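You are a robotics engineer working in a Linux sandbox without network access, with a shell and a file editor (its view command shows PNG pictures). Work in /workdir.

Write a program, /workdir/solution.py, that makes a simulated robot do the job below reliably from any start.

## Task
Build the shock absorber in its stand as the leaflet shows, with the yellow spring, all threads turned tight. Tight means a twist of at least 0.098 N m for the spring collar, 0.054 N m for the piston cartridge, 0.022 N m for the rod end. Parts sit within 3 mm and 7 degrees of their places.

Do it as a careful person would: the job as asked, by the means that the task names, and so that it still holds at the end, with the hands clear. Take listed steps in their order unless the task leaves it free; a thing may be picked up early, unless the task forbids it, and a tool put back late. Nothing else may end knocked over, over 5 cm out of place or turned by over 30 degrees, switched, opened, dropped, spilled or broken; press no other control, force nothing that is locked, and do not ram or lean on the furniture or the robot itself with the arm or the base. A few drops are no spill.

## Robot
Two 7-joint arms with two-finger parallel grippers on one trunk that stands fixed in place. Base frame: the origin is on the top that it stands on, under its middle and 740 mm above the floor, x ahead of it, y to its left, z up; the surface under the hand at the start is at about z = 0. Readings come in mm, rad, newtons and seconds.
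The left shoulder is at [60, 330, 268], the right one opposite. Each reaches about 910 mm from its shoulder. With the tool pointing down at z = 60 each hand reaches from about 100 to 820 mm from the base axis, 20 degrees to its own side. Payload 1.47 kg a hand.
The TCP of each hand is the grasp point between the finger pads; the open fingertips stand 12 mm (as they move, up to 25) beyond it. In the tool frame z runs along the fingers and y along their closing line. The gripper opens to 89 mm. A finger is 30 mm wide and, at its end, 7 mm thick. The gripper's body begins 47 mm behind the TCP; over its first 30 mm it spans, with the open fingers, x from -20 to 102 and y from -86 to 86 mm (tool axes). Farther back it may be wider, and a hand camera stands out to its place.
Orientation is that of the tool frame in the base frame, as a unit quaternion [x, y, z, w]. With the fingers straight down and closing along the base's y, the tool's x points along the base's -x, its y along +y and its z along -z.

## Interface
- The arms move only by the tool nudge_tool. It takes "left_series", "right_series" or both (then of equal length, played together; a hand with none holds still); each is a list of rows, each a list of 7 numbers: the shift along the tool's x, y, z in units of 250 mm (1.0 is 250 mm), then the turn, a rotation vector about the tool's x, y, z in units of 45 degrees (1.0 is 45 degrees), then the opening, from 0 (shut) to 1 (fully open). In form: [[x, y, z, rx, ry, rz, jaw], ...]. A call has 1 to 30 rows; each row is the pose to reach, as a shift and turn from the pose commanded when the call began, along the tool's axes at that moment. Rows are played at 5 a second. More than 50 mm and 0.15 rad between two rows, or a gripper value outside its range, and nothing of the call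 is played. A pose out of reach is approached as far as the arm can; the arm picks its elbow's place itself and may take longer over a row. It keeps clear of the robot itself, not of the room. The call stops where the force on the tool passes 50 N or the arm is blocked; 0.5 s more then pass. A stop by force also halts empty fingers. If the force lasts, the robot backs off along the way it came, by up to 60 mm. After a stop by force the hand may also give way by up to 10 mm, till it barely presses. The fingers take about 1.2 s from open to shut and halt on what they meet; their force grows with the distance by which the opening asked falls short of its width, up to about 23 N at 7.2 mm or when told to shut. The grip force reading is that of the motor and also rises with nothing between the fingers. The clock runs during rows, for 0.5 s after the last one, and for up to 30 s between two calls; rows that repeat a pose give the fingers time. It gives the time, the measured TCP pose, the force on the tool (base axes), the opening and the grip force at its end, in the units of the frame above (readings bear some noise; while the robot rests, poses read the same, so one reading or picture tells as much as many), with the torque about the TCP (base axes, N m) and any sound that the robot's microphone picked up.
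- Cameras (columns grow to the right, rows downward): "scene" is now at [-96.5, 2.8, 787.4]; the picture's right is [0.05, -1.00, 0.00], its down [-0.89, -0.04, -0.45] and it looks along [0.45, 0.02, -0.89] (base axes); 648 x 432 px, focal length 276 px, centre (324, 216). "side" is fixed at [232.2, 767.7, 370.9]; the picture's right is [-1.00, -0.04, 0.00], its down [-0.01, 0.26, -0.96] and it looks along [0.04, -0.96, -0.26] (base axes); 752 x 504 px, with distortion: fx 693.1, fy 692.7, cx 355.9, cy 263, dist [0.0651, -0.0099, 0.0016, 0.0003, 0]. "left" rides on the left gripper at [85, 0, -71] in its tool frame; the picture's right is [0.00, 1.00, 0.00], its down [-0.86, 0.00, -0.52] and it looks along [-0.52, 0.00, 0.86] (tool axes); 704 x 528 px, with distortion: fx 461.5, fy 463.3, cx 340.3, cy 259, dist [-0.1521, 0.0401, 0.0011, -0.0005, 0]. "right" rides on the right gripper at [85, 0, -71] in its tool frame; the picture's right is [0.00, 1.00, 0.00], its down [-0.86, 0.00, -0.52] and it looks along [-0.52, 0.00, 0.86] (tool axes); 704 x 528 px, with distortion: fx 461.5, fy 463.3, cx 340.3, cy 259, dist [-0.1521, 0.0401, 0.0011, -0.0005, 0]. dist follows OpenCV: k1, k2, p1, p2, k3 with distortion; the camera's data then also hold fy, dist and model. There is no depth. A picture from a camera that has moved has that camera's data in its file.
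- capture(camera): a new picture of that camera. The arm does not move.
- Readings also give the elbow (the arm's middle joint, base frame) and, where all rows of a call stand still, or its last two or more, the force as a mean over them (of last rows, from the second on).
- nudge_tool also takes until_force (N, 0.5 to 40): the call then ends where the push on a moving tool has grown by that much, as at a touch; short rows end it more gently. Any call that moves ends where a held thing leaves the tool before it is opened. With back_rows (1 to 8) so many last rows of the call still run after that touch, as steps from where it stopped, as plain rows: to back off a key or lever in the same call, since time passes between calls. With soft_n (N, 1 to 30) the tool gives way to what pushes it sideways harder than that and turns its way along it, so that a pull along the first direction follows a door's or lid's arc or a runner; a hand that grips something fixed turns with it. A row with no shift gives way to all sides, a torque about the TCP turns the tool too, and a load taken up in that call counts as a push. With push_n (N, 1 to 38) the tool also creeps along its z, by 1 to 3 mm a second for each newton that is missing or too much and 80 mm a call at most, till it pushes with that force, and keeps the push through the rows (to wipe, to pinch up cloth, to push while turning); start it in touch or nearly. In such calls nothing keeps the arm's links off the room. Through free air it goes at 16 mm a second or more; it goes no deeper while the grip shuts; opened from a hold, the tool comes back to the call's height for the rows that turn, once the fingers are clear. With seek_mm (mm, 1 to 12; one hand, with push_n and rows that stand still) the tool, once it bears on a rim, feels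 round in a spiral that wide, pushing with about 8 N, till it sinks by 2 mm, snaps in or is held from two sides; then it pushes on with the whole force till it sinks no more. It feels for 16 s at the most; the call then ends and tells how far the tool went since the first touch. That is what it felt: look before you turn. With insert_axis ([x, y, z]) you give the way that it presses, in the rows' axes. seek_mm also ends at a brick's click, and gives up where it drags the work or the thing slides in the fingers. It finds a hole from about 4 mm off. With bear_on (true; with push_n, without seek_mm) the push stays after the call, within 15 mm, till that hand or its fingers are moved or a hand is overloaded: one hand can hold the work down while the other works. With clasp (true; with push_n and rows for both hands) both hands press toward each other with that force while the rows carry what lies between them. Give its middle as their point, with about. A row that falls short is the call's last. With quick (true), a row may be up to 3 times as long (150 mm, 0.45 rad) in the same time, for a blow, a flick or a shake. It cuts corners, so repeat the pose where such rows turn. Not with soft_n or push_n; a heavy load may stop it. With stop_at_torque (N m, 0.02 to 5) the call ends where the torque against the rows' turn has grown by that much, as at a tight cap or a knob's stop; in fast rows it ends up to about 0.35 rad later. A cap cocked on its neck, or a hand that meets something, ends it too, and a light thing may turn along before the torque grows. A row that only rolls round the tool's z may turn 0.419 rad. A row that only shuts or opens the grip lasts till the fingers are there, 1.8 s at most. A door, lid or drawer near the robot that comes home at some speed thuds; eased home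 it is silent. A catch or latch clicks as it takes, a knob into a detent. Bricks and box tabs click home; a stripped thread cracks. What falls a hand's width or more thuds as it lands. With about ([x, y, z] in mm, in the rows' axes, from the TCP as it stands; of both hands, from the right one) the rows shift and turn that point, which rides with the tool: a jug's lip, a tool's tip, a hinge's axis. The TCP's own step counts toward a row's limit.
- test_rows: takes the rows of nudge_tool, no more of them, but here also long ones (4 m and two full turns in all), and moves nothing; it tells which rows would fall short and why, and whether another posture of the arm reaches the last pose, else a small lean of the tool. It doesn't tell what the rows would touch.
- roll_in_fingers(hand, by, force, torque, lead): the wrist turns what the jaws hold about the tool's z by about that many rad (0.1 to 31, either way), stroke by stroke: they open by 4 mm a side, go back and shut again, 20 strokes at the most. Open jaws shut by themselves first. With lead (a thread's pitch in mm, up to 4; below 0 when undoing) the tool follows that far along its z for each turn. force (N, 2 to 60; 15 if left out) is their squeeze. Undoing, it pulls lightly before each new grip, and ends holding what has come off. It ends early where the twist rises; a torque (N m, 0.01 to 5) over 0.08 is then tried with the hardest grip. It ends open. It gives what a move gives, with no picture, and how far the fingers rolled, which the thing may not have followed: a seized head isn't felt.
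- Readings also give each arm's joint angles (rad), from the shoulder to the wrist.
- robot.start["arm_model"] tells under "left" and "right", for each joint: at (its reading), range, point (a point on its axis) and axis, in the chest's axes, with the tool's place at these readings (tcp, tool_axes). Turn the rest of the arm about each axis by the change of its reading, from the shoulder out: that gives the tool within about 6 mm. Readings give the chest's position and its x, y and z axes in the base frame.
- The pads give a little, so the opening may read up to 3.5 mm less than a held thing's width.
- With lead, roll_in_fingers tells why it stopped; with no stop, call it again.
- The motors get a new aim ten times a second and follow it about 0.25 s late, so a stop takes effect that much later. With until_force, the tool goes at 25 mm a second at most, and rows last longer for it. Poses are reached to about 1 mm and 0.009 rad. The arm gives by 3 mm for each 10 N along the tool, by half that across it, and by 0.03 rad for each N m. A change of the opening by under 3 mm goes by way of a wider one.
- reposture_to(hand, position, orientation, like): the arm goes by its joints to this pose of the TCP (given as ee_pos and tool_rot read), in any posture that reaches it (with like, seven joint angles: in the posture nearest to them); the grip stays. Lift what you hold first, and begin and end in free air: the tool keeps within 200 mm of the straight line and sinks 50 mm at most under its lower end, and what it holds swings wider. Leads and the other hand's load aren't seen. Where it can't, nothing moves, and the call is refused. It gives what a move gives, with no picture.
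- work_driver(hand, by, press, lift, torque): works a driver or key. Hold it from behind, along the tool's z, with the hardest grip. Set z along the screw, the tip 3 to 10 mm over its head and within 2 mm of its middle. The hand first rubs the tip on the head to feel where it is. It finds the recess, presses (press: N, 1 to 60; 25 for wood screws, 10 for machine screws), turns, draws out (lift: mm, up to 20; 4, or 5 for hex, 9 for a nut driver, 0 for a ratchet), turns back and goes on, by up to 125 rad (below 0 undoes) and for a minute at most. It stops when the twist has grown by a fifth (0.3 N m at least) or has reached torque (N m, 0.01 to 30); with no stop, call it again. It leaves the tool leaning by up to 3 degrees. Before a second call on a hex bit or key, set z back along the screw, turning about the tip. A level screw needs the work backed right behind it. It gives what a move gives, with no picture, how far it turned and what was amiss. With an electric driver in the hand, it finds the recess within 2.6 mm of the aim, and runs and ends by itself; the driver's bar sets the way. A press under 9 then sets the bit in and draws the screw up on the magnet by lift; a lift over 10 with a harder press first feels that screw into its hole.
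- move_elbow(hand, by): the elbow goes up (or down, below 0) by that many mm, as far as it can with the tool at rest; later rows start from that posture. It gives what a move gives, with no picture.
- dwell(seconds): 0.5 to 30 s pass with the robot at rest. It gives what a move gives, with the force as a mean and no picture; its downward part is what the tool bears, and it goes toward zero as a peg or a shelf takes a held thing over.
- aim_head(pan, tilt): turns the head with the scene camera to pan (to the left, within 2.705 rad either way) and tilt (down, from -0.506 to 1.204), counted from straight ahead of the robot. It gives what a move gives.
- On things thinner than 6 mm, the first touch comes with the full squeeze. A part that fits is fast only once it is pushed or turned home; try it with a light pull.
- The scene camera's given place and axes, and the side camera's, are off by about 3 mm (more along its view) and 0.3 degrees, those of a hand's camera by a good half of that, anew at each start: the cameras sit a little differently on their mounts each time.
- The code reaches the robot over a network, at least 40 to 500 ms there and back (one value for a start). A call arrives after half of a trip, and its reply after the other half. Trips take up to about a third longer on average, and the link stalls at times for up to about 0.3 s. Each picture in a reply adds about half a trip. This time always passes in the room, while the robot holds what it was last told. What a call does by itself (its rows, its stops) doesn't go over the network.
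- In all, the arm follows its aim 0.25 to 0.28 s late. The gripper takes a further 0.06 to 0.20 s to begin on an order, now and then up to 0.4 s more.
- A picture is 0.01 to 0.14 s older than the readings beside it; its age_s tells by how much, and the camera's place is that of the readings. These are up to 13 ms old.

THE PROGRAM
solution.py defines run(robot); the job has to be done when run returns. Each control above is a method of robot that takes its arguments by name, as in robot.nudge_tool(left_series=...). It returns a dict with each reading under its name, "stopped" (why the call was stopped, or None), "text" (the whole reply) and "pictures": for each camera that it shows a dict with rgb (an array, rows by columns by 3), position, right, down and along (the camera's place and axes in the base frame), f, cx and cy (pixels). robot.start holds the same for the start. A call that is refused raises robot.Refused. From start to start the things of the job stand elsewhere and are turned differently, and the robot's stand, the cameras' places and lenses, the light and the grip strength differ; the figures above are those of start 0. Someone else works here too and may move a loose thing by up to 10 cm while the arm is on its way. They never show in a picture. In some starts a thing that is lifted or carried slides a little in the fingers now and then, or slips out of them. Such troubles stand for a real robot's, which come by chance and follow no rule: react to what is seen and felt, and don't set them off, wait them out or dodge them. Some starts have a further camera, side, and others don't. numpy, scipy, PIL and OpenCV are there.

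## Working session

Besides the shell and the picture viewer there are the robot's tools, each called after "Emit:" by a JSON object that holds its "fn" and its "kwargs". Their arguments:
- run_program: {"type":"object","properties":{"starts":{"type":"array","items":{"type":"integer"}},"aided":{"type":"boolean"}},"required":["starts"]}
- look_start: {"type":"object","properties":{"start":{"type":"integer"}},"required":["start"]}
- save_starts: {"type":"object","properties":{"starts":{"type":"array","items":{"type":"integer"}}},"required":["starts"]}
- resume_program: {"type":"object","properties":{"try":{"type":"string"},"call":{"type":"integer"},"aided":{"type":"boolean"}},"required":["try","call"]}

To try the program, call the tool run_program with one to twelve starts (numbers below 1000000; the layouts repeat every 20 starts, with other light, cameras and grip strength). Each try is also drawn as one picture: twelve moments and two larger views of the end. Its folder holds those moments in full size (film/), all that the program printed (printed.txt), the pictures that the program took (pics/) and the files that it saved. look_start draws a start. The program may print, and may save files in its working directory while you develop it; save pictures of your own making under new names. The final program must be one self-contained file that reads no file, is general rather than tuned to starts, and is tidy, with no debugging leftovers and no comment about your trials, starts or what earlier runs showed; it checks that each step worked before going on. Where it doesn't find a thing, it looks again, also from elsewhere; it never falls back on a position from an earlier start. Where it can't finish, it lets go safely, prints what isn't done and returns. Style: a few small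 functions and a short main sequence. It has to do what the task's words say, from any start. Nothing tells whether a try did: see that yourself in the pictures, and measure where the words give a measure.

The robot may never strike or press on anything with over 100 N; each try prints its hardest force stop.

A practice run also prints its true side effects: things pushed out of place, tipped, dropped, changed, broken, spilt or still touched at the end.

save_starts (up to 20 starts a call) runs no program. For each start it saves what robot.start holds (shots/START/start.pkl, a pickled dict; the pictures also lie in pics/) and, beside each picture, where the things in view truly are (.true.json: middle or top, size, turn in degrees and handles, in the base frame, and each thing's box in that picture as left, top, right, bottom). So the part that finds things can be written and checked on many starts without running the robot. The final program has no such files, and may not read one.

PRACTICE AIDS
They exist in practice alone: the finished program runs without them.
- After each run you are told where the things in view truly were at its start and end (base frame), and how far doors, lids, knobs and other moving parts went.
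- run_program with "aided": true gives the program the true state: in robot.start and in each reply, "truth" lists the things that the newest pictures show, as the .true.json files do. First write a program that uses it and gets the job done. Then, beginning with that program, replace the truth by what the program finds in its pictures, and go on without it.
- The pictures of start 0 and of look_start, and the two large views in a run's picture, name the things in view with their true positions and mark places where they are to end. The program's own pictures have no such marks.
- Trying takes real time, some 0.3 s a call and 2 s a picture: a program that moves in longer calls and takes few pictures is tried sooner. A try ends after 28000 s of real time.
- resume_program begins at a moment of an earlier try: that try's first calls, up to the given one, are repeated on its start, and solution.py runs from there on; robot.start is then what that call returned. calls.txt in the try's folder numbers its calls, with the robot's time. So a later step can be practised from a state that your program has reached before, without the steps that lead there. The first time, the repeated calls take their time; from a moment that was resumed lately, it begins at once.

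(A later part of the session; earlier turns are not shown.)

Emit:
{"fn": "run_program", "kwargs": {"starts": [7,0,1,3,12,9], "aided": true}}

```text
start 7: the program ran to its end; ended at 1773 s after 832 calls; force stops 0; side effects: none; picture: runs/022_start7/film.png
truly, at the start (base frame, mm): shock body middle [224.0, 126.0, 47.0], turned -90.0 degrees; bump stop middle [346.0, 129.0, 14.0], turned 30.0 degrees; yellow spring middle [106.0, -60.0, 39.0], turned -26.0 degrees; spring cup middle [144.0, 13.0, 6.0], turned -38.0 degrees; spring collar middle [362.0, 2.0, 13.0], turned -167.0 degrees; piston cartridge middle [309.0, -56.0, 43.0], turned 78.0 degrees; rod end middle [332.0, 180.0, 22.0], turned -56.0 degrees; shock leaflet middle [543.0, 24.0, 133.0], turned -79.0 degrees; green spring middle [309.0, -169.0, 48.0], turned -90.0 degrees; shock board middle [269.0, 16.0, 12.0], turned -90.0 degrees; shock stand middle [239.0, 16.0, 21.0], turned -90.0 degrees
truly, at the end (base frame, mm): shock body middle [239.0, 17.0, 51.0], turned -91.0 degrees; bump stop middle [239.0, 19.0, 106.0], turned -132.0 degrees; yellow spring middle [240.0, 19.0, 86.0], turned 84.0 degrees; spring cup middle [239.0, 19.0, 127.0], turned 4.0 degrees; spring collar middle [239.0, 17.0, 43.0], turned 130.0 degrees; piston cartridge middle [239.0, 19.0, 107.0], turned 115.0 degrees; rod end middle [239.0, 19.0, 145.0], turned -95.0 degrees; green spring middle [309.0, -169.0, 48.0], turned -90.0 degrees
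The shock absorber is built. 2 retries

start 0: the program ran to its end; ended at 2371 s after 1272 calls; force stops 0; side effects: none; picture: runs/022_start0/film.png
truly, at the start (base frame, mm): shock body middle [274.0, 26.0, 47.0], turned -90.0 degrees; bump stop middle [395.0, -274.0, 14.0], turned -87.0 degrees; yellow spring middle [438.0, 120.0, 39.0], turned 171.0 degrees; spring cup middle [427.0, -175.0, 10.0], turned 104.0 degrees; spring collar middle [186.0, -177.0, 4.0], turned 116.0 degrees; piston cartridge middle [401.0, -235.0, 43.0], turned 123.0 degrees; rod end middle [391.0, 168.0, 13.0], turned 89.0 degrees; shock leaflet middle [607.0, -146.0, 133.0], turned -94.0 degrees; green spring middle [359.0, -269.0, 48.0], turned -90.0 degrees; shock stand middle [289.0, -84.0, 21.0], turned -90.0 degrees; shock board middle [319.0, -84.0, 12.0], turned -90.0 degrees
truly, at the end (base frame, mm): shock body middle [289.0, -86.0, 51.0], turned -93.0 degrees; bump stop middle [289.0, -90.0, 106.0], turned -123.0 degrees; yellow spring middle [289.0, -89.0, 86.0], turned 25.0 degrees; spring cup middle [426.0, -174.0, 10.0], turned 102.0 degrees; spring collar middle [289.0, -85.0, 43.0], turned -61.0 degrees; piston cartridge middle [289.0, -90.0, 106.0], turned -129.0 degrees; rod end middle [391.0, 168.0, 13.0], turned 89.0 degrees; green spring middle [359.0, -269.0, 48.0], turned -90.0 degrees
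Not done: yellow spring, spring cup, rod end. 8 retries

start 1: the program ran to its end; ended at 2055 s after 1185 calls; force stops 0; side effects: none; picture: runs/022_start1/film.png
truly, at the start (base frame, mm): shock body middle [274.0, -24.0, 47.0], turned -90.0 degrees; bump stop middle [398.0, 45.0, 14.0], turned -127.0 degrees; yellow spring middle [176.0, -85.0, 13.0], turned 91.0 degrees; spring cup middle [214.0, -153.0, 12.0], turned -122.0 degrees; spring collar middle [398.0, 97.0, 13.0], turned -65.0 degrees; piston cartridge middle [341.0, -247.0, 43.0], turned 37.0 degrees; rod end middle [386.0, -280.0, 22.0], turned 77.0 degrees; green spring middle [359.0, -319.0, 48.0], turned -90.0 degrees; shock leaflet middle [596.0, -160.0, 133.0], turned -86.0 degrees; shock stand middle [289.0, -134.0, 21.0], turned -90.0 degrees; shock board middle [319.0, -134.0, 12.0], turned -90.0 degrees
truly, at the end (base frame, mm): shock body middle [289.0, -136.0, 51.0], turned -94.0 degrees; bump stop middle [288.0, -140.0, 106.0], turned 73.0 degrees; yellow spring middle [289.0, -139.0, 86.0], turned -121.0 degrees; spring cup middle [212.0, -153.0, 10.0], turned -126.0 degrees; spring collar middle [289.0, -135.0, 43.0], turned 126.0 degrees; piston cartridge middle [288.0, -140.0, 106.0], turned -22.0 degrees; rod end middle [386.0, -280.0, 22.0], turned 77.0 degrees; green spring middle [359.0, -319.0, 48.0], turned -90.0 degrees; folded blue t-shirt middle [314.0, 615.0, 31.0], turned -89.0 degrees
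Not done: yellow spring, spring cup, rod end. 7 retries

start 3: the program did not end by itself; ended at 187 s after 90 calls; force stops 0; side effects: sk body is still touched; picture: runs/022_start3/film.png
truly, at the start (base frame, mm): shock body middle [174.0, 126.0, 47.0], turned -90.0 degrees; bump stop middle [332.0, -49.0, 7.0], turned 93.0 degrees; yellow spring middle [70.0, -67.0, 39.0], turned 137.0 degrees; spring cup middle [135.0, -175.0, 15.0], turned -115.0 degrees; spring collar middle [290.0, 259.0, 12.0], turned 117.0 degrees; piston cartridge middle [127.0, 115.0, 43.0], turned 59.0 degrees; rod end middle [223.0, 272.0, 5.0], turned 172.0 degrees; shock leaflet middle [464.0, -87.0, 133.0], turned -88.0 degrees; shock board middle [219.0, 16.0, 12.0], turned -90.0 degrees; shock stand middle [189.0, 16.0, 21.0], turned -90.0 degrees; green spring middle [259.0, -169.0, 48.0], turned -90.0 degrees; blue t-shirt middle [472.0, 784.0, 30.0], its own corners (two of the hem, then the upper outer ends) [[550.0, 698.0, 25.0], [564.0, 743.0, 30.0], [521.0, 907.0, 21.0], [549.0, 770.0, 73.0]], the middle of its top edge [428.0, 840.0, 13.0], 20% lying open; folded blue t-shirt middle [214.0, 765.0, 31.0], turned -89.0 degrees; folded blue t-shirt middle [222.0, 769.0, 10.0], turned -91.0 degrees
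truly, at the end (base frame, mm): shock body middle [350.0, -38.0, 259.0], turned 6.0 degrees; bump stop middle [332.0, -49.0, 7.0], turned 93.0 degrees; yellow spring middle [70.0, -67.0, 39.0], turned 137.0 degrees; spring cup middle [135.0, -175.0, 15.0], turned -115.0 degrees; spring collar middle [290.0, 258.0, 12.0], turned 116.0 degrees; piston cartridge middle [127.0, 115.0, 43.0], turned 59.0 degrees; rod end middle [223.0, 272.0, 5.0], turned 172.0 degrees; shock leaflet middle [464.0, -87.0, 133.0], turned -88.0 degrees; green spring middle [259.0, -169.0, 48.0], turned -90.0 degrees; shock board middle [219.0, 16.0, 12.0], turned -90.0 degrees; shock stand middle [189.0, 16.0, 21.0], turned -90.0 degrees

start 12: the program ran to its end; ended at 2365 s after 1418 calls; force stops 0; side effects: none; picture: runs/022_start12/film.png
truly, at the start (base frame, mm): shock body middle [174.0, 26.0, 47.0], turned -90.0 degrees; bump stop middle [125.0, 97.0, 14.0], turned 7.0 degrees; yellow spring middle [363.0, -121.0, 36.0], turned -81.0 degrees; spring cup middle [123.0, 26.0, 15.0], turned 54.0 degrees; spring collar middle [125.0, -38.0, 13.0], turned -168.0 degrees; piston cartridge middle [192.0, -301.0, 43.0], turned 66.0 degrees; rod end middle [176.0, -160.0, 22.0], turned -171.0 degrees; shock leaflet middle [467.0, -168.0, 133.0], turned -92.0 degrees; green spring middle [259.0, -269.0, 48.0], turned -90.0 degrees; shock board middle [219.0, -84.0, 12.0], turned -90.0 degrees; shock stand middle [189.0, -84.0, 21.0], turned -90.0 degrees
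truly, at the end (base frame, mm): shock body middle [189.0, -82.0, 51.0], turned -93.0 degrees; bump stop middle [189.0, -77.0, 106.0], turned -115.0 degrees; yellow spring middle [188.0, -79.0, 86.0], turned -78.0 degrees; spring cup middle [123.0, 26.0, 15.0], turned 54.0 degrees; spring collar middle [189.0, -82.0, 43.0], turned 34.0 degrees; piston cartridge middle [189.0, -77.0, 106.0], turned -94.0 degrees; rod end middle [176.0, -160.0, 22.0], turned -171.0 degrees; green spring middle [259.0, -269.0, 48.0], turned -90.0 degrees; shock leaflet middle [473.0, -169.0, 133.0], turned -93.0 degrees
Not done: yellow spring, spring cup, rod end. 7 retries

start 9: the program ran to its end; ended at 2115 s after 1180 calls; force stops 0; side effects: none; picture: runs/022_start9/film.png
truly, at the start (base frame, mm): shock body middle [274.0, -24.0, 47.0], turned -90.0 degrees; bump stop middle [448.0, -19.0, 5.0], turned 0.0 degrees; yellow spring middle [278.0, 67.0, 48.0], turned -87.0 degrees; spring cup middle [208.0, -13.0, 8.0], turned -30.0 degrees; spring collar middle [356.0, 114.0, 10.0], turned -37.0 degrees; piston cartridge middle [326.0, 18.0, 43.0], turned 72.0 degrees; rod end middle [211.0, 92.0, 13.0], turned 66.0 degrees; shock stand middle [289.0, -134.0, 21.0], turned -90.0 degrees; green spring middle [359.0, -319.0, 48.0], turned -90.0 degrees; shock board middle [319.0, -134.0, 12.0], turned -90.0 degrees; shock leaflet middle [607.0, -81.0, 133.0], turned -100.0 degrees
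truly, at the end (base frame, mm): shock body middle [289.0, -133.0, 51.0], turned -95.0 degrees; bump stop middle [289.0, -133.0, 106.0], turned -74.0 degrees; yellow spring middle [289.0, -132.0, 86.0], turned 150.0 degrees; spring cup middle [208.0, -14.0, 8.0], turned -27.0 degrees; spring collar middle [289.0, -134.0, 43.0], turned -174.0 degrees; piston cartridge middle [289.0, -133.0, 107.0], turned -22.0 degrees; rod end middle [211.0, 92.0, 13.0], turned 66.0 degrees; green spring middle [359.0, -319.0, 48.0], turned -90.0 degrees; folded blue t-shirt middle [313.0, 615.0, 31.0], turned -89.0 degrees
Not done: yellow spring, spring cup, rod end. 7 retries
```

```bash
cd /workdir; grep -v '^\[' runs/022_start7/out.txt | cut -c1-250 | head -120
```

```text
survey shock body [(1.58, array([224., 126.,  85.])), (1.51, array([224., 126.,  85.])), (0.6, array([487., -69.,  43.])), (0.31, array([229., 159.,   8.]))]
survey spring collar [(1.7, array([362.,   2.,   9.])), (1.62, array([362.,   2.,  17.]))]
survey piston cartridge [(1.32, array([309., -56.,   9.])), (1.12, array([313., -60.,   8.])), (0.38, array([ 91., -64.,  11.])), (0.34, array([108., -46.,   4.])), (0.28, array([303., -44.,  89.]))]
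survey bump stop [(1.6, array([346., 129.,   9.])), (0.78, array([432.,  90.,   6.])), (0.78, array([333., 180.,  10.])), (0.6, array([ 467., -106.,    4.])), (0.54, array([425., 177.,  11.]))]
survey yellow spring [(1.54, array([107., -61.,  77.])), (1.49, array([107., -61.,  77.])), (0.25, array([ 312., -177.,   87.]))]
survey spring cup [(1.46, array([144.,  13.,   0.])), (1.01, array([140.,  16.,  15.])), (0.65, array([328., 172.,  22.])), (0.54, array([489., -44.,  43.])), (0.52, array([465.,  13.,  40.]))]
survey rod end [(1.6, array([332., 180.,   8.])), (0.77, array([142.,  25.,   9.])), (0.67, array([474.,  12.,  32.])), (0.48, array([494., -47.,  48.])), (0.37, array([61.,  9., 35.]))]
===== shock body 62 87.8
close shock body 3 [(1.68, array([224. , 125.9,  85.2]), 180), (1.68, array([224. , 125.9,  85.2]), 180), (1.6, array([224.1, 125.9,  85.3]), 180), (0.35, array([252.9, 124.1,  32.6]), 87), (0.32, array([214.7, 165.7,  40.4]), 107)] ('TRUE', [224.0, 
approach shock body left pitch 180 lean 0 in tool [-0.    0.   -6.55] 23.4 0.0
last look 0.59 1.0 [-0.2   0.19  0.  ]
hold shock body 0.5700161786992848 [-0.22 -0.07 -0.28] [-0.05 -0.21  0.25]
hold shock body 0.563090344918761 [ 0.57  0.05 -0.12] [ 0.14 -0.13  0.85]
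inspect shock body 3 [(0.72, 12.6), (0.7, 12.6), (0.32, 25.0), (0.3, 25.3)] [ 0.18  0.42 12.61] ('TRUE', [239.0, 17.0, 51.0], 'tilt', 0, 'yaw', -89.0, [13.0, 89.0])
===== spring collar 143 291.4
close spring collar 3 [(1.71, array([362.2,   2.1,   9.1]), 0)] ('TRUE', [362.0, 2.0, 13.0], 'tilt', 0, 'yaw', -167.0, [9.0, 17.0])
approach spring collar left pitch 0 lean 0 in tool [ 0.   0.  26.4] 28.2 1.29
last look 0.74 0.98 [-0.15  0.3  -0.  ]
hold spring collar 0.5550077992978504 [-0.01 -0.05 -0.51] [0.18 0.97 0.  ]
axis [0.69, 0.69, 0.69] [ 0.21  0.43 20.13] [ 0.03  0.76 88.74]
axis [0.48, 0.48, 0.49] [ 0.1   0.24 20.25] [ 0.14 -1.18 88.85]
inspect spring collar 3 [(0.72, 39.2), (0.72, 39.2), (0.24, 47.2), (0.04, 54.9), (0.04, 60.7), (0.04, 69.8), (0.03, 72.4), (0.16, 81.1), (0.21, 89.6)] [-0.06 -0.02 39.22] ('TRUE', [239.0, 16.0, 43.0], 'tilt', 1, 'yaw', 125.0, [39.0, 48.0])
===== piston cartridge 205 498.2
close piston cartridge 3 [(1.38, array([309. , -55.9,   8.9]), 0), (1.37, array([309. , -55.9,   9. ]), 0), (1.35, array([309. , -55.9,   8.9]), 0), (0.38, array([309.5, -39.1,  71.1]), 160)] ('TRUE', [309.0, -56.0, 43.0], 'tilt', 0, 'yaw', 78.0, [9.
approach piston cartridge right pitch 0 lean 0 in tool [ 0. -0. 36.] 19.8 0.0
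last look 0.53 0.8 [ 0.23  0.05 -0.  ]
hold piston cartridge 0.5705464119596253 [-0.38  0.16 -0.03] [ 0.22 -0.09 -0.  ]
axis [0.67, 0.69, 0.68] [ 0.05  0.2  19.98] [-0.36 -1.3  88.58]
axis [0.57, 0.61, 0.61] [ 0.01  0.14 19.82] [-0.41 -3.83 88.31]
inspect piston cartridge 3 [(0.58, 73.2), (0.55, 73.2), (0.2, 84.7), (0.15, 87.6)] [ 0.01  0.12 73.16] ('TRUE', [239.0, 11.0, 106.0], 'tilt', 3, 'yaw', 112.0, [72.0, 141.0])
===== bump stop 262 678.9
close bump stop 3 [(1.59, array([346. , 129. ,   9.1]), 0), (1.13, array([344.9, 134. ,  17.6]), 115), (1.09, array([346.7, 132.9,  11.7]), 45)] ('TRUE', [346.0, 129.0, 14.0], 'tilt', 0, 'yaw', 30.0, [9.0, 19.0])
approach bump stop left pitch 0 lean 0 in tool [ 0.  -0.  25.7] 13.8 0.33
last look 0.73 0.83 [-0.03  0.36  0.  ]
hold bump stop 0.41235668008724147 [-0.24 -0.02 -0.09] [ 0.09  0.29 -0.  ]
axis [0.44, 0.68, 0.69] [ 0.23  0.2  19.97] [ -0.53  -6.83 139.52]
axis [0.43, 0.64, 0.65] [-0.03  0.19 20.18] [ -0.47  -6.57 139.74]
inspect bump stop 3 [(0.66, 101.1), (0.16, 109.9), (0.12, 110.8), (0.06, 118.9), (0.08, 124.4), (0.08, 130.0), (0.1, 135.6), (0.12, 142.6)] [ -0.12   0.01 101.14] ('TRUE', [239.0, 11.0, 106.0], 'tilt', 3, 'yaw', -134.0, [100.0, 112.0])
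===== yellow spring 333 803.5
close yellow spring 3 [(1.58, array([106.2, -60.3,  77. ]), 180)] ('TRUE', [106.0, -60.0, 39.0], 'tilt', 0, 'yaw', -26.0, [0.0, 78.0])
approach yellow spring right pitch 0 lean 0 in tool [ 0. -0. 79.] 26 0.0
last look 0.61 1.0 [ 0.22 -0.13  0.  ]
hold yellow spring 0.3358331008025739 [ 2.15 -0.03 -1.61] [ 0.16 -0.63  0.  ]
axis [0.47, 0.65, 0.66] [ 0.27  0.21 19.94] [ -0.51  -6.76 139.49]
axis [0.31, 0.46, 0.45] [-0.24  0.33 20.05] [ -0.6   -6.61 139.6 ]
inspect yellow spring 3 [(0.35, 48.0), (0.34, 48.3), (0.25, 57.3), (0.21, 64.8), (0.2, 70.9), (0.17, 77.2), (0.15, 82.7), (0.13, 89.0), (0.11, 95.3), (0.09, 101.0)] [ 0.31  0.78 47.98] ('TRUE', [239.0, 13.0, 86.0], 'tilt', 3, 'yaw', 83.0, [46.0, 126.
===== yellow spring 394 924.3
survey yellow spring [(0.28, array([ 316., -209.,  156.]))]
survey yellow spring []
Trying again: the yellow spring is not to be seen.
axis [0.33, 0.49, 0.49] [-0.17  0.26 20.18] [ -0.3   -6.76 139.73]
inspect yellow spring 3 [(0.3, 48.4), (0.3, 49.1), (0.21, 58.9), (0.18, 64.6), (0.17, 70.8), (0.17, 76.9), (0.15, 82.9), (0.13, 88.6), (0.1, 94.9), (0.08, 100.9)] [-0.29  0.33 48.36] ('TRUE', [239.0, 13.0, 86.0], 'tilt', 3, 'yaw', 83.0, [46.0, 126.0]
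===== yellow spring 507 1099.6
survey yellow spring [(0.26, array([ 309., -173.,   87.]))]
survey yellow spring []
Trying again: the yellow spring is not to be seen.
axis [0.34, 0.48, 0.49] [ 0.16  0.22 20.  ] [ -0.05  -6.67 139.56]
inspect yellow spring 3 [(0.37, 45.5), (0.28, 49.0), (0.21, 59.0), (0.18, 64.9), (0.17, 70.9), (0.15, 77.2), (0.14, 83.1), (0.12, 88.9), (0.09, 95.2), (0.08, 101.2)] [ 0.55  1.   45.48] ('TRUE', [239.0, 13.0, 86.0], 'tilt', 3, 'yaw', 83.0, [46.0, 126
===== spring cup 619 1270.2
close spring cup 3 [(1.48, array([144. ,  12.9,   0.4]), 0), (1.48, array([144. ,  13. ,   0.4]), 0), (1.06, array([144. ,  13. ,  15.6]), 180)] ('TRUE', [144.0, 13.0, 6.0], 'tilt', 0, 'yaw', -38.0, [0.0, 11.0])
approach spring cup right pitch 0 lean 0 in tool [-6.    0.   30.05] 27.8 2.09
last look 0.79 0.83 [-0.41  0.4  -0.  ]
hold spring cup 0.4633209598343402 [ 0.62 -0.    0.38] [ 0.11 -0.05 -0.  ]
axis [0.44, 0.52, 0.54] [ 0.2   0.21 20.07] [  0.03  -6.63 139.63]
axis [0.43, 0.48, 0.51] [ 0.03  0.34 19.87] [ -0.26  -9.06 139.25]
inspect spring cup 3 [(0.66, 120.9), (0.64, 120.9), (0.21, 127.9), (0.09, 140.3)] [  0.25   0.21 120.9 ] ('TRUE', [239.0, 8.0, 126.0], 'tilt', 5, 'yaw', 3.0, [120.0, 133.0])
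===== rod end 684 1385.9
close rod end 3 [(1.63, array([332. , 179.8,   9. ]), 0), (0.4, array([339.6, 171.9,  13.8]), 30), (0.2, array([351.4, 191.5,  33.5]), 151)] ('TRUE', [332.0, 180.0, 22.0], 'tilt', 0, 'yaw', -56.0, [9.0, 35.0])
approach rod end left pitch 0 lean 0 in tool [ 0.  0. 32.] 14.5 0.0
last look 0.81 0.94 [0.02 0.22 0.  ]
hold rod end 0.6083562063561223 [-0.26  0.11 -0.32] [ 0.98  0.27 -1.18]
axis [0.27, 0.54, 0.59] [-0.01  0.23 20.13] [ -0.12  -9.1  139.52]
axis [0.51, 0.51, 0.29] [-0.3   0.14 20.05] [  0.61   5.98 139.66]
inspect rod end 3 [(0.65, 132.3), (0.41, 132.2), (0.34, 132.3), (0.39, 132.1), (0.62, 132.4), (0.23, 136.0), (0.2, 138.6), (0.16, 138.1)] [ -0.06  -0.22 132.35] ('TRUE', [240.0, 22.0, 145.0], 'tilt', 3, 'yaw', -99.0, [132.0, 158.0])
===== straighten 755 1649.4 -8.788899982944601
approach rod end left pitch 0 lean 3 in tool [ 0. -0. 32.] 14.5 0.0
axis [0.54, 0.54, 0.33] [ 0.23  0.04 20.02] [  0.51   7.81 139.52]
inspect rod end 3 [(0.65, 132.3), (0.36, 132.3), (0.33, 132.1), (0.35, 132.2), (0.27, 137.8), (0.23, 138.0), (0.21, 138.0), (0.24, 138.2)] [ -0.16  -0.21 132.28] ('TRUE', [239.0, 24.0, 145.0], 'tilt', 4, 'yaw', -95.0, [132.0, 158.0])
===== straighten 781 1689.3 -4.615489538220805
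approach rod end left pitch 0 lean 4 in tool [ 0. -0. 32.] 14.5 0.0
axis [0.49, 0.48, 0.29] [-0.29  0.13 20.03] [  0.64   8.63 139.48]
inspect rod end 3 [(0.63, 132.5), (0.34, 132.2), (0.32, 132.3), (0.33, 132.4), (0.31, 137.1), (0.21, 137.6), (0.2, 137.9), (0.21, 137.1)] [ -0.27  -0.15 132.45] ('TRUE', [239.0, 24.0, 145.0], 'tilt', 4, 'yaw', -95.0, [132.0, 158.0])
===== straighten 802 1724.0 -5.4331862287913175
approach rod end left pitch 0 lean 4 in tool [ 0. -0. 32.] 14.5 0.0
axis [0.55, 0.54, 0.55] [ 0.34  0.33 20.11] [  0.4    3.73 139.82]
inspect rod end 3 [(0.71, 132.2), (0.38, 132.1), (0.33, 132.2), (0.37, 132.3), (0.27, 138.2), (0.21, 138.2), (0.17, 139.2), (0.19, 138.2)] [ -0.32  -0.23 132.21] ('TRUE', [239.0, 19.0, 145.0], 'tilt', 1, 'yaw', -95.0, [132.0, 158.0])
The shock absorber is built.
```

```bash
cd /workdir; cat runs/022_start3/out.txt | cut -c1-250 | tail -12; tail -5 runs/022_start3/calls.txt; cat runs/022_start3/printed.txt | tail; ls -la --time-style=full-iso runs/022_start3 runs/022_start7 | cut -c24-
```

```text
survey shock body [(1.45, array([174., 126.,  85.])), (1.45, array([174., 126.,  85.])), (1.42, array([174., 126.,  85.])), (0.52, array([ 394., -172.,   43.]))]
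survey spring collar [(1.3, array([290., 261.,  15.]))]
survey piston cartridge [(1.34, array([127., 115.,   9.])), (1.31, array([127., 115.,   9.])), (0.94, array([134., 113.,  11.])), (0.51, array([ 398., -168.,   65.])), (0.47, array([ 92., -50.,   9.]))]
survey bump stop [(1.28, array([327., -49.,   7.])), (0.99, array([223., 277.,  -1.])), (0.62, array([370.,  -3.,  14.]))]
survey yellow spring [(1.31, array([ 70., -67.,  77.])), (0.59, array([ 79., -59.,  13.])), (0.51, array([127., 118.,  25.])), (0.19, array([ 284., -236.,   84.]))]
survey spring cup [(1.24, array([ 135., -175.,    9.])), (0.77, array([216., 272.,  12.])), (0.7, array([228., 267.,  18.])), (0.48, array([331., -39.,  17.])), (0.33, array([124., 106.,  22.]))]
survey rod end [(1.46, array([221., 260.,   7.])), (1.06, array([220., 257.,  14.])), (0.76, array([ 134., -186.,   22.])), (0.68, array([ 147., -174.,   35.])), (0.65, array([319., -46.,  19.]))]
===== shock body 64 92.1
close shock body 3 [(1.6, array([173.9, 125.8,  84.7]), 180), (1.59, array([174. , 125.8,  84.8]), 180), (1.52, array([174. , 125.9,  84.8]), 180), (0.52, array([174.1, 132.2,  77. ]), 180), (0.35, array([172. , 122.3,  27.4]), 68)] ('TRUE', [174.0, 
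approach shock body left pitch 180 lean 0 in tool [-0.    0.   -6.55] 23.4 0.0
last look 0.56 1.0 [ 0.04 -0.07 -0.  ]
[85] closed left t 172.4 [173.7, 125.5, 77.9] F [0.8, 0.5, -0.9] T [-0.02, 0.01, -0.02] w 23.4 27.7 
86 174.1 s nudge_tool
87 175.3 s nudge_tool
88 182.1 s reposture_to
89 185.7 s reposture_to
90 186.8 s nudge_tool


nt     4096 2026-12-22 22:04:11.097414934 +0000 .
nt     4096 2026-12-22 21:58:35.309430014 +0000 ..
nt     1893 1970-01-01 00:00:00.000000000 +0000 calls.txt
nt     4096 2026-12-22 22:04:11.077414935 +0000 film
nt  1242391 1970-01-01 00:00:00.000000000 +0000 film.png
nt 11959024 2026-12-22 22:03:48.069415968 +0000 log.pkl
nt     1650 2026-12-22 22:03:29.245416813 +0000 out.txt
nt     4096 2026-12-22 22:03:15.503140408 +0000 pics
nt        0 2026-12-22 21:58:16.136351094 +0000 printed.txt
nt    81385 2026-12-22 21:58:15.592807649 +0000 solution.py
nt   329070 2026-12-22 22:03:47.341648569 +0000 states.pkl



nt     4096 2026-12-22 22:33:58.533334662 +0000 .
nt     4096 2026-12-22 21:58:35.309430014 +0000 ..
nt    19350 1970-01-01 00:00:00.000000000 +0000 calls.txt
nt     4096 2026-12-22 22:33:58.437334666 +0000 film
nt  1190326 1970-01-01 00:00:00.000000000 +0000 film.png
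nt 83227188 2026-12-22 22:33:04.483451831 +0000 log.pkl
nt    16439 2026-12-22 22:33:04.483451831 +0000 out.txt
nt    16384 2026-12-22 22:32:59.987820124 +0000 pics
nt       39 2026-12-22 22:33:04.485337089 +0000 printed.txt
nt    81385 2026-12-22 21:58:35.318044027 +0000 solution.py
nt  4176452 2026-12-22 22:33:01.057337243 +0000 states.pkl
```

```bash
cd /workdir; free -m; nproc; cat /sys/fs/cgroup/memory.max /sys/fs/cgroup/memory.events /sys/fs/cgroup/memory.peak 2>/dev/null; dmesg 2>/dev/null | tail -5; df -h /workdir /tmp | cat; du -sh runs
```

```text
               total        used        free      shared  buff/cache   available
Mem:            3984         302        3759          13          93        3682
Swap:              0           0           0
2
Filesystem      Size  Used Avail Use% Mounted on
/dev/vda        252G  3.7G   78G   5% /
/dev/vda        252G  3.7G   78G   5% /
2.2G	runs
```

```bash
cd /workdir; for s in 0 1 12 9; do echo "#### $s"; grep -v '^\[\|^survey\|^axis' runs/022_start$s/out.txt | sed 's/array//g' | cut -c1-190 | awk '/===== yellow/{c++} c<2' ; done
```

```text
#### 0
===== shock body 62 90.5
close shock body 3 [(1.61, ([274. ,  26.1,  85.4]), 180), (1.6, ([273.9,  26.1,  85.4]), 180), (1.54, ([274. ,  26.1,  85.4]), 180), (1.52, ([274. ,  26.2,  85.4]), 180), (1.51, ([274. ,  26
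approach shock body left pitch 180 lean 0 in tool [-0.   -0.   -6.55] 23.4 0.0
last look 0.59 0.99 [ 0.42 -0.08 -0.  ]
hold shock body 0.4678823133240932 [0.15 0.05 0.5 ] [-0.38  0.35  1.72]
hold shock body 0.5129375641817725 [-0.14 -0.01 -1.41] [ 0.08 -0.41  0.55]
inspect shock body 3 [(0.67, 12.6), (0.66, 12.8), (0.28, 25.3), (0.26, 27.2)] [-0.2   0.39 12.64] ('TRUE', [289.0, -86.0, 51.0], 'tilt', 3, 'yaw', -93.0, [12.0, 90.0])
===== spring collar 140 288.3
close spring collar 3 [(1.6, ([ 186.2, -176.9,    0.3]), 0), (0.47, ([ 198.6, -187.4,   14.3]), 143), (0.39, ([ 174.1, -173.7,   17.6]), 118)] ('TRUE', [186.0, -177.0, 4.0], 'tilt', 0, 'yaw'
approach spring collar left pitch 0 lean 0 in tool [ 0.  -0.  26.4] 28.2 1.29
last look 0.64 0.87 [-0.07 -0.56 -0.  ]
hold spring collar 0.45320873091635344 [-0.53  0.02  0.32] [-0.16  0.6   0.  ]
inspect spring collar 3 [(0.59, 39.1), (0.55, 39.2), (0.21, 47.4), (0.04, 55.6), (0.01, 62.3), (0.01, 68.5), (0.03, 75.9), (0.22, 80.8), (0.15, 88.2)] [-0.04  0.12 39.1 ] ('TRUE', [289.0, -8
===== piston cartridge 208 503.5
close piston cartridge 3 [(1.29, ([ 401.1, -234.9,    9.1]), 0), (1.29, ([ 401.1, -234.8,    9.1]), 0), (1.28, ([ 401.1, -234.8,    9.1]), 0), (0.82, ([ 392.8, -248.9,   45.1]), 135), (0.31,
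approach piston cartridge right pitch 0 lean 0 in tool [ 0. -0. 36.] 19.8 0.0
last look 0.51 0.91 [ 0.04  0.22 -0.  ]
hold piston cartridge 0.4777868655836462 [-0.17 -0.05  0.09] [-0.11  0.11 -0.  ]
hold piston cartridge 0.4982147593950756 [-0.16 -0.02  0.11] [ 0.02 -0.08  0.  ]
inspect piston cartridge 3 [(0.56, 73.1), (0.55, 73.2), (0.17, 85.0), (0.12, 87.6)] [-0.17  0.09 73.05] ('TRUE', [289.0, -88.0, 106.0], 'tilt', 3, 'yaw', -130.0, [72.0, 141.0])
===== bump stop 297 745.8
close bump stop 3 [(1.43, ([ 395.2, -273.7,    8.9]), 0), (1.43, ([ 395.2, -273.8,   19. ]), 180), (0.97, ([ 391.7, -271. ,   14.4]), 93), (0.3, ([ 374.6, -282.4,   31.5]), 180)] ('TRUE', [3
approach bump stop right pitch 0 lean 0 in tool [-6.   0.  27.4] 13.8 1.6
last look 0.7 0.74 [-0.23 -0.15  0.  ]
Trying again: the bump stop slipped out of the fingers.
inspect bump stop 3 [(0.04, 99.9), (0.05, 106.8), (0.03, 113.1), (0.03, 119.8), (0.06, 124.8), (0.04, 129.9), (0.04, 134.4), (0.05, 143.0)] [ -0.1   -0.04 124.84] ('TRUE', [373.0, -206.0, 17
===== bump stop 338 817.7
close bump stop 3 [(1.32, ([ 375.1, -208. ,   21.5]), 146), (1.29, ([ 375.2, -207.9,   21.5]), 146), (1.26, ([ 375.3, -208. ,   21.4]), 144), (0.86, ([ 369.5, -202.8,   18. ]), 106)] ('TRUE'
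approach bump stop right pitch 30 lean 11 in tool [-13.5    0.    26.73] 13.8 2.0
last look 0.87 0.5 [-0.56  0.11  0.  ]
hold bump stop 0.43842394856421485 [-0.98 -0.01 -1.19] [ 0.03  2.44 -0.  ]
inspect bump stop 3 [(0.57, 101.0), (0.55, 101.2), (0.1, 111.5), (0.06, 120.1), (0.04, 125.4), (0.02, 129.4), (0.02, 135.9), (0.03, 142.8)] [ -0.04   0.08 101.01] ('TRUE', [289.0, -88.0, 106
===== yellow spring 436 1003.2
close yellow spring 3 [(1.39, ([437.6, 119.9,  77.1]), 180)] ('TRUE', [438.0, 120.0, 39.0], 'tilt', 0, 'yaw', 171.0, [0.0, 78.0])
approach yellow spring left pitch 0 lean 0 in tool [ 0. -0. 79.] 26 0.0
last look 0.63 0.99 [-0.05  0.1  -0.  ]
hold yellow spring 0.318539023942281 [ 1.9   0.09 -1.68] [-0.05 -1.13  0.  ]
inspect yellow spring 3 [(0.33, 46.1), (0.26, 48.5), (0.2, 58.5), (0.18, 65.0), (0.16, 70.6), (0.14, 76.5), (0.14, 83.2), (0.12, 88.9), (0.1, 94.7), (0.08, 101.2)] [ 0.1  -0.46 46.06] ('TRUE
#### 1
===== shock body 62 84.8
close shock body 3 [(1.55, ([274. , -24.1,  85. ]), 180), (1.52, ([274. , -24. ,  85.1]), 180), (1.52, ([274. , -24.1,  85.1]), 180), (0.56, ([267.3, -22.5,  80.3]), 180), (0.31, ([267.2, -2
approach shock body right pitch 180 lean 0 in tool [-0.   -0.   -6.55] 23.4 0.0
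last look 0.6 0.99 [ 0.35 -0.2  -0.  ]
hold shock body 0.4458703551260004 [ 0.32 -0.05 -0.08] [-0.78 -0.58  0.3 ]
hold shock body 0.5493929474642045 [0.32 0.02 0.03] [0.21 0.02 0.55]
inspect shock body 3 [(0.57, 12.7), (0.54, 13.0), (0.24, 25.7), (0.22, 25.9)] [ 0.32  0.   12.67] ('TRUE', [289.0, -135.0, 51.0], 'tilt', 1, 'yaw', -91.0, [13.0, 89.0])
===== spring collar 150 276.8
close spring collar 3 [(1.61, ([398. ,  97.1,  17.5]), 180), (1.6, ([398. ,  97.1,   9.5]), 0)] ('TRUE', [398.0, 97.0, 13.0], 'tilt', 0, 'yaw', -65.0, [9.0, 17.0])
approach spring collar left pitch 0 lean 0 in tool [ 0.  -0.  26.4] 28.2 1.29
last look 0.6 0.93 [-0.03  0.24 -0.  ]
hold spring collar 0.43654690454020856 [-0.5  -0.11 -0.51] [0.04 2.01 0.  ]
inspect spring collar 3 [(0.59, 39.6), (0.59, 39.7), (0.2, 48.0), (0.05, 55.1), (0.02, 64.4), (0.03, 68.9), (0.01, 74.8), (0.11, 82.9), (0.1, 90.9)] [ 0.01  0.24 39.56] ('TRUE', [289.0, -134
===== piston cartridge 226 493.8
close piston cartridge 3 [(1.25, ([ 340.8, -246.5,    8.7]), 0), (1.24, ([ 340.8, -246.4,    8.6]), 0), (0.32, ([ 312.2, -245.4,   62. ]), 132), (0.23, ([ 349.7, -275.6,   74.2]), 148)] ('TR
approach piston cartridge right pitch 0 lean 0 in tool [ 0.  0. 36.] 19.8 0.0
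last look 0.48 0.71 [-0.26 -0.12 -0.  ]
hold piston cartridge 0.47226925995216923 [ 0.42  0.19 -0.83] [ 0.28 -0.02 -0.  ]
inspect piston cartridge 3 [(0.56, 73.3), (0.54, 73.4), (0.18, 85.0), (0.15, 87.7)] [ 0.1   0.04 73.32] ('TRUE', [289.0, -137.0, 107.0], 'tilt', 2, 'yaw', -23.0, [73.0, 140.0])
===== bump stop 293 695.9
close bump stop 3 [(1.42, ([397.8,  45. ,  19.1]), 180), (1.39, ([397.9,  45. ,   9.2]), 0), (1.03, ([399.9,  45.1,  19.6]), 154)] ('TRUE', [398.0, 45.0, 14.0], 'tilt', 0, 'yaw', -127.0, [9.
approach bump stop left pitch 0 lean 0 in tool [ 0.  -0.  25.7] 13.8 0.33
last look 0.61 0.79 [-0.19  0.33  0.  ]
hold bump stop 0.36149402469844677 [-0.86 -0.01  0.16] [ 0.07  0.98 -0.  ]
inspect bump stop 3 [(0.54, 101.3), (0.18, 105.0), (0.12, 111.3), (0.03, 118.7), (0.06, 125.3), (0.05, 130.7), (0.06, 137.7), (0.04, 142.8)] [ -0.33  -0.43 101.28] ('TRUE', [289.0, -133.0, 1
===== yellow spring 354 800.4
close yellow spring 3 [(1.39, ([137. , -84.9,  12.1]), 90)] ('TRUE', [176.0, -85.0, 13.0], 'tilt', 90, 'yaw', 91.0, [-4.0, 30.0])
approach yellow spring right pitch 60 lean 31 in tool [-50.29  -0.    53.2 ] 26 0.87
last look 0.7 0.78 [-1.02 -0.31 -0.  ]
hold yellow spring 0.27733888949508767 [-1.07  0.09 -0.45] [0.12 1.01 0.  ]
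inspect yellow spring 3 [(0.31, 48.3), (0.3, 49.0), (0.22, 59.1), (0.2, 65.1), (0.17, 71.1), (0.18, 77.0), (0.15, 82.6), (0.14, 88.7), (0.12, 95.4), (0.1, 101.0)] [ 0.18 -0.59 48.32] ('TRUE'
#### 12
REFUSED reposture_to it found no way there; nothing moved
REFUSED reposture_to it found no way there; nothing moved
REFUSED reposture_to it found no way there; nothing moved
REFUSED reposture_to it found no way there; nothing moved
REFUSED reposture_to it found no way there; nothing moved
REFUSED reposture_to it found no way there; nothing moved
REFUSED reposture_to it found no way there; nothing moved
REFUSED reposture_to it found no way there; nothing moved
===== shock body 84 122.1
close shock body 3 [(1.52, ([173.8,  26. ,  85. ]), 180), (1.52, ([173.8,  25.9,  84.9]), 180), (1.47, ([173.9,  25.9,  84.9]), 180), (0.34, ([170.6,  29.3,  24.9]), 62), (0.32, ([200.4,   9
approach shock body left pitch 180 lean 0 in tool [-0.    0.   -6.55] 23.4 0.0
last look 0.59 0.97 [ 0.5   0.06 -0.  ]
hold shock body 0.5555931049946575 [ 0.48  0.09 -0.04] [-0.2  -0.05  0.08]
hold shock body 0.5192368575864647 [-0.33  0.01  0.26] [ 0.18  0.23 -0.62]
inspect shock body 3 [(0.64, 12.6), (0.63, 12.7), (0.27, 25.1), (0.21, 33.2)] [ 0.13  0.27 12.6 ] ('TRUE', [189.0, -86.0, 51.0], 'tilt', 4, 'yaw', -88.0, [12.0, 90.0])
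===== spring collar 157 316.7
close spring collar 3 [(1.62, ([125. , -37.8,   9. ]), 0)] ('TRUE', [125.0, -38.0, 13.0], 'tilt', 0, 'yaw', -168.0, [9.0, 17.0])
approach spring collar right pitch 0 lean 0 in tool [ 0.  -0.  26.4] 28.2 1.29
last look 0.68 0.96 [ 0.09 -0.17 -0.  ]
hold spring collar 0.5032771676726527 [ 0.26 -0.08 -0.41] [0.18 1.33 0.  ]
inspect spring collar 3 [(0.63, 39.4), (0.61, 39.4), (0.19, 47.4), (0.02, 57.8), (0.01, 63.1), (0.01, 69.8), (0.02, 74.5), (0.11, 80.2), (0.1, 82.9)] [-0.07  0.14 39.35] ('TRUE', [189.0, -84
===== piston cartridge 226 520.4
close piston cartridge 3 [(1.37, ([ 192. , -300.8,    9. ]), 0), (1.36, ([ 192. , -300.9,    9. ]), 0), (1.35, ([ 192. , -300.8,    9. ]), 0), (0.69, ([ 212.4, -298.2,   38.7]), 111), (0.24,
approach piston cartridge left pitch 0 lean 0 in tool [ 0.  0. 36.] 19.8 0.0
last look 0.59 0.83 [ 0.08 -0.59 -0.  ]
hold piston cartridge 0.5027576612161285 [0.04 0.39 1.91] [0.32 0.33 0.  ]
inspect piston cartridge 3 [(0.57, 73.1), (0.55, 73.2), (0.19, 84.6), (0.15, 86.5)] [ 0.02  0.   73.07] ('TRUE', [189.0, -81.0, 107.0], 'tilt', 2, 'yaw', -96.0, [73.0, 140.0])
===== bump stop 293 735.5
close bump stop 3 [(1.36, ([125. ,  97.2,   8.9]), 0), (1.35, ([125. ,  97.4,   8.9]), 0), (1.33, ([124.9,  97.3,  18.8]), 180), (0.59, ([121.5,  90.1,  17.2]), 74)] ('TRUE', [125.0, 97.0, 1
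approach bump stop left pitch 0 lean 0 in tool [ 0.   0.  27.4] 13.8 1.0
last look 0.69 0.78 [-0.14 -0.33 -0.  ]
hold bump stop 0.32794397360935706 [-0.88  0.03  0.91] [-0.06  0.    0.  ]
inspect bump stop 3 [(0.55, 101.2), (0.14, 106.0), (0.1, 111.4), (0.05, 119.6), (0.07, 125.2), (0.07, 129.9), (0.06, 138.5), (0.09, 142.6)] [ -0.45  -0.12 101.19] ('TRUE', [189.0, -79.0, 106
===== yellow spring 345 834.8
close yellow spring 3 [(1.25, ([ 394. , -120.6,   59.1]), 130)] ('TRUE', [365.0, -121.0, 35.0], 'tilt', 51, 'yaw', -80.0, [-2.0, 72.0])
approach yellow spring right pitch 30 lean 21 in tool [ 6.5   0.   33.66] 26 0.34
last look 0.33 0.67 [ 1.4   0.41 -0.  ]
hold yellow spring 0.2916183137156617 [ 0.37 -0.05 -0.5 ] [ 0.02  1.2  -0.  ]
inspect yellow spring 3 [(0.31, 47.9), (0.31, 48.2), (0.21, 58.2), (0.18, 65.0), (0.17, 71.4), (0.15, 77.0), (0.13, 83.2), (0.12, 88.9), (0.11, 94.9), (0.09, 101.2)] [-0.94 -0.41 48.18] ('TR
#### 9
===== shock body 62 83.8
close shock body 3 [(1.55, ([274. , -23.9,  85.3]), 180), (1.54, ([274. , -23.9,  85.3]), 180), (1.53, ([274.1, -23.9,  85.4]), 180), (0.39, ([259.7, -16.3,  78. ]), 180), (0.34, ([255.6, -4
approach shock body right pitch 180 lean 0 in tool [-0.   -0.   -6.55] 23.4 0.0
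last look 0.58 0.99 [-0.2  -0.04 -0.  ]
hold shock body 0.49568809481808074 [ 0.68 -0.17 -0.24] [-0.65 -0.43 -1.14]
hold shock body 0.4289727019406489 [-0.36 -0.04 -0.58] [-0.   -0.42  0.52]
inspect shock body 3 [(0.64, 12.5), (0.62, 12.6), (0.28, 25.1), (0.21, 31.7)] [ 0.23 -0.34 12.5 ] ('TRUE', [289.0, -134.0, 51.0], 'tilt', 0, 'yaw', -86.0, [13.0, 89.0])
===== spring collar 138 272.5
close spring collar 3 [(1.45, ([355.6, 111.1,   6.5]), 28), (1.4, ([355.6, 111.1,   6.5]), 28)] ('TRUE', [355.0, 113.0, 10.0], 'tilt', 27, 'yaw', -38.0, [-3.0, 23.0])
approach spring collar left pitch 0 lean 28 in tool [-6.   0.  26.4] 28.2 1.89
last look 0.68 0.92 [ 0.06 -0.22 -0.  ]
hold spring collar 0.4779845108646566 [ 0.69 -0.1  -0.11] [ 0.04 -0.24  0.  ]
inspect spring collar 3 [(0.61, 42.0), (0.59, 42.1), (0.19, 50.0), (0.05, 54.6), (0.01, 62.1), (0.03, 69.0), (0.04, 76.3), (0.18, 80.7), (0.16, 81.3)] [ 0.09  0.25 41.99] ('TRUE', [289.0, -1
===== spring collar 198 373.4
approach spring collar right pitch 0 lean 3 in tool [ 0.   0.  22.5] 28.2 0.51
inspect spring collar 3 [(0.55, 39.1), (0.53, 39.3), (0.17, 47.4), (0.02, 57.1), (0.02, 63.6), (0.02, 69.4), (0.02, 74.5), (0.16, 80.7), (0.16, 80.8)] [ 0.02 -0.09 39.08] ('TRUE', [289.0, -1
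===== piston cartridge 225 500.5
close piston cartridge 3 [(1.22, ([326.2,  18.2,   8.9]), 0), (1.2, ([326.2,  18.2,   8.8]), 0), (0.71, ([339.4,   3.1,  39.1]), 114), (0.29, ([288.2,  55.4,  65.1]), 70), (0.27, ([326. ,   
approach piston cartridge left pitch 0 lean 0 in tool [ 0. -0. 36.] 19.8 0.0
last look 0.54 0.65 [ 0.02 -0.   -0.  ]
hold piston cartridge 0.49616068640578287 [ 1.33 -0.28 -0.21] [-0.12  0.13 -0.  ]
inspect piston cartridge 3 [(0.61, 73.1), (0.61, 73.2), (0.2, 85.0), (0.16, 87.4)] [-0.01 -0.02 73.06] ('TRUE', [289.0, -133.0, 107.0], 'tilt', 1, 'yaw', -23.0, [73.0, 140.0])
===== bump stop 289 707.8
close bump stop 3 [(1.43, ([447.7, -18.9,   0. ]), 0), (0.42, ([419.8, -17.7,  14.5]), 105)] ('TRUE', [448.0, -19.0, 5.0], 'tilt', 0, 'yaw', 0.0, [0.0, 10.0])
approach bump stop right pitch 0 lean 0 in tool [ 0.   0.  25.7] 13.8 0.33
last look 0.61 0.7 [0.15 0.19 0.  ]
hold bump stop 0.37149976541833724 [-0.93 -0.04  0.1 ] [0.06 2.18 0.  ]
inspect bump stop 3 [(0.45, 101.1), (0.43, 101.2), (0.06, 111.8), (0.05, 120.7), (0.04, 122.8), (0.03, 132.0), (0.01, 135.1), (0.05, 143.3)] [ -0.25   0.31 101.12] ('TRUE', [288.0, -138.0, 1
===== yellow spring 346 813.2
close yellow spring 3 [(1.4, ([278.1,  67. ,  85.5]), 180)] ('TRUE', [278.0, 67.0, 48.0], 'tilt', 0, 'yaw', -87.0, [9.0, 87.0])
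approach yellow spring left pitch 0 lean 0 in tool [ 0.  0. 79.] 26 0.0
last look 0.68 1.0 [ 0.25 -0.19 -0.  ]
hold yellow spring 0.3240035206150209 [-1.89  0.03 -2.28] [0.42 0.55 0.  ]
inspect yellow spring 2 [(0.34, 47.6), (0.31, 48.8), (0.24, 59.0), (0.21, 64.9), (0.19, 71.0), (0.17, 77.1), (0.14, 82.9), (0.14, 88.7), (0.11, 94.8), (0.09, 100.9)] [ 0.38  0.62 47.57] ('TR
```

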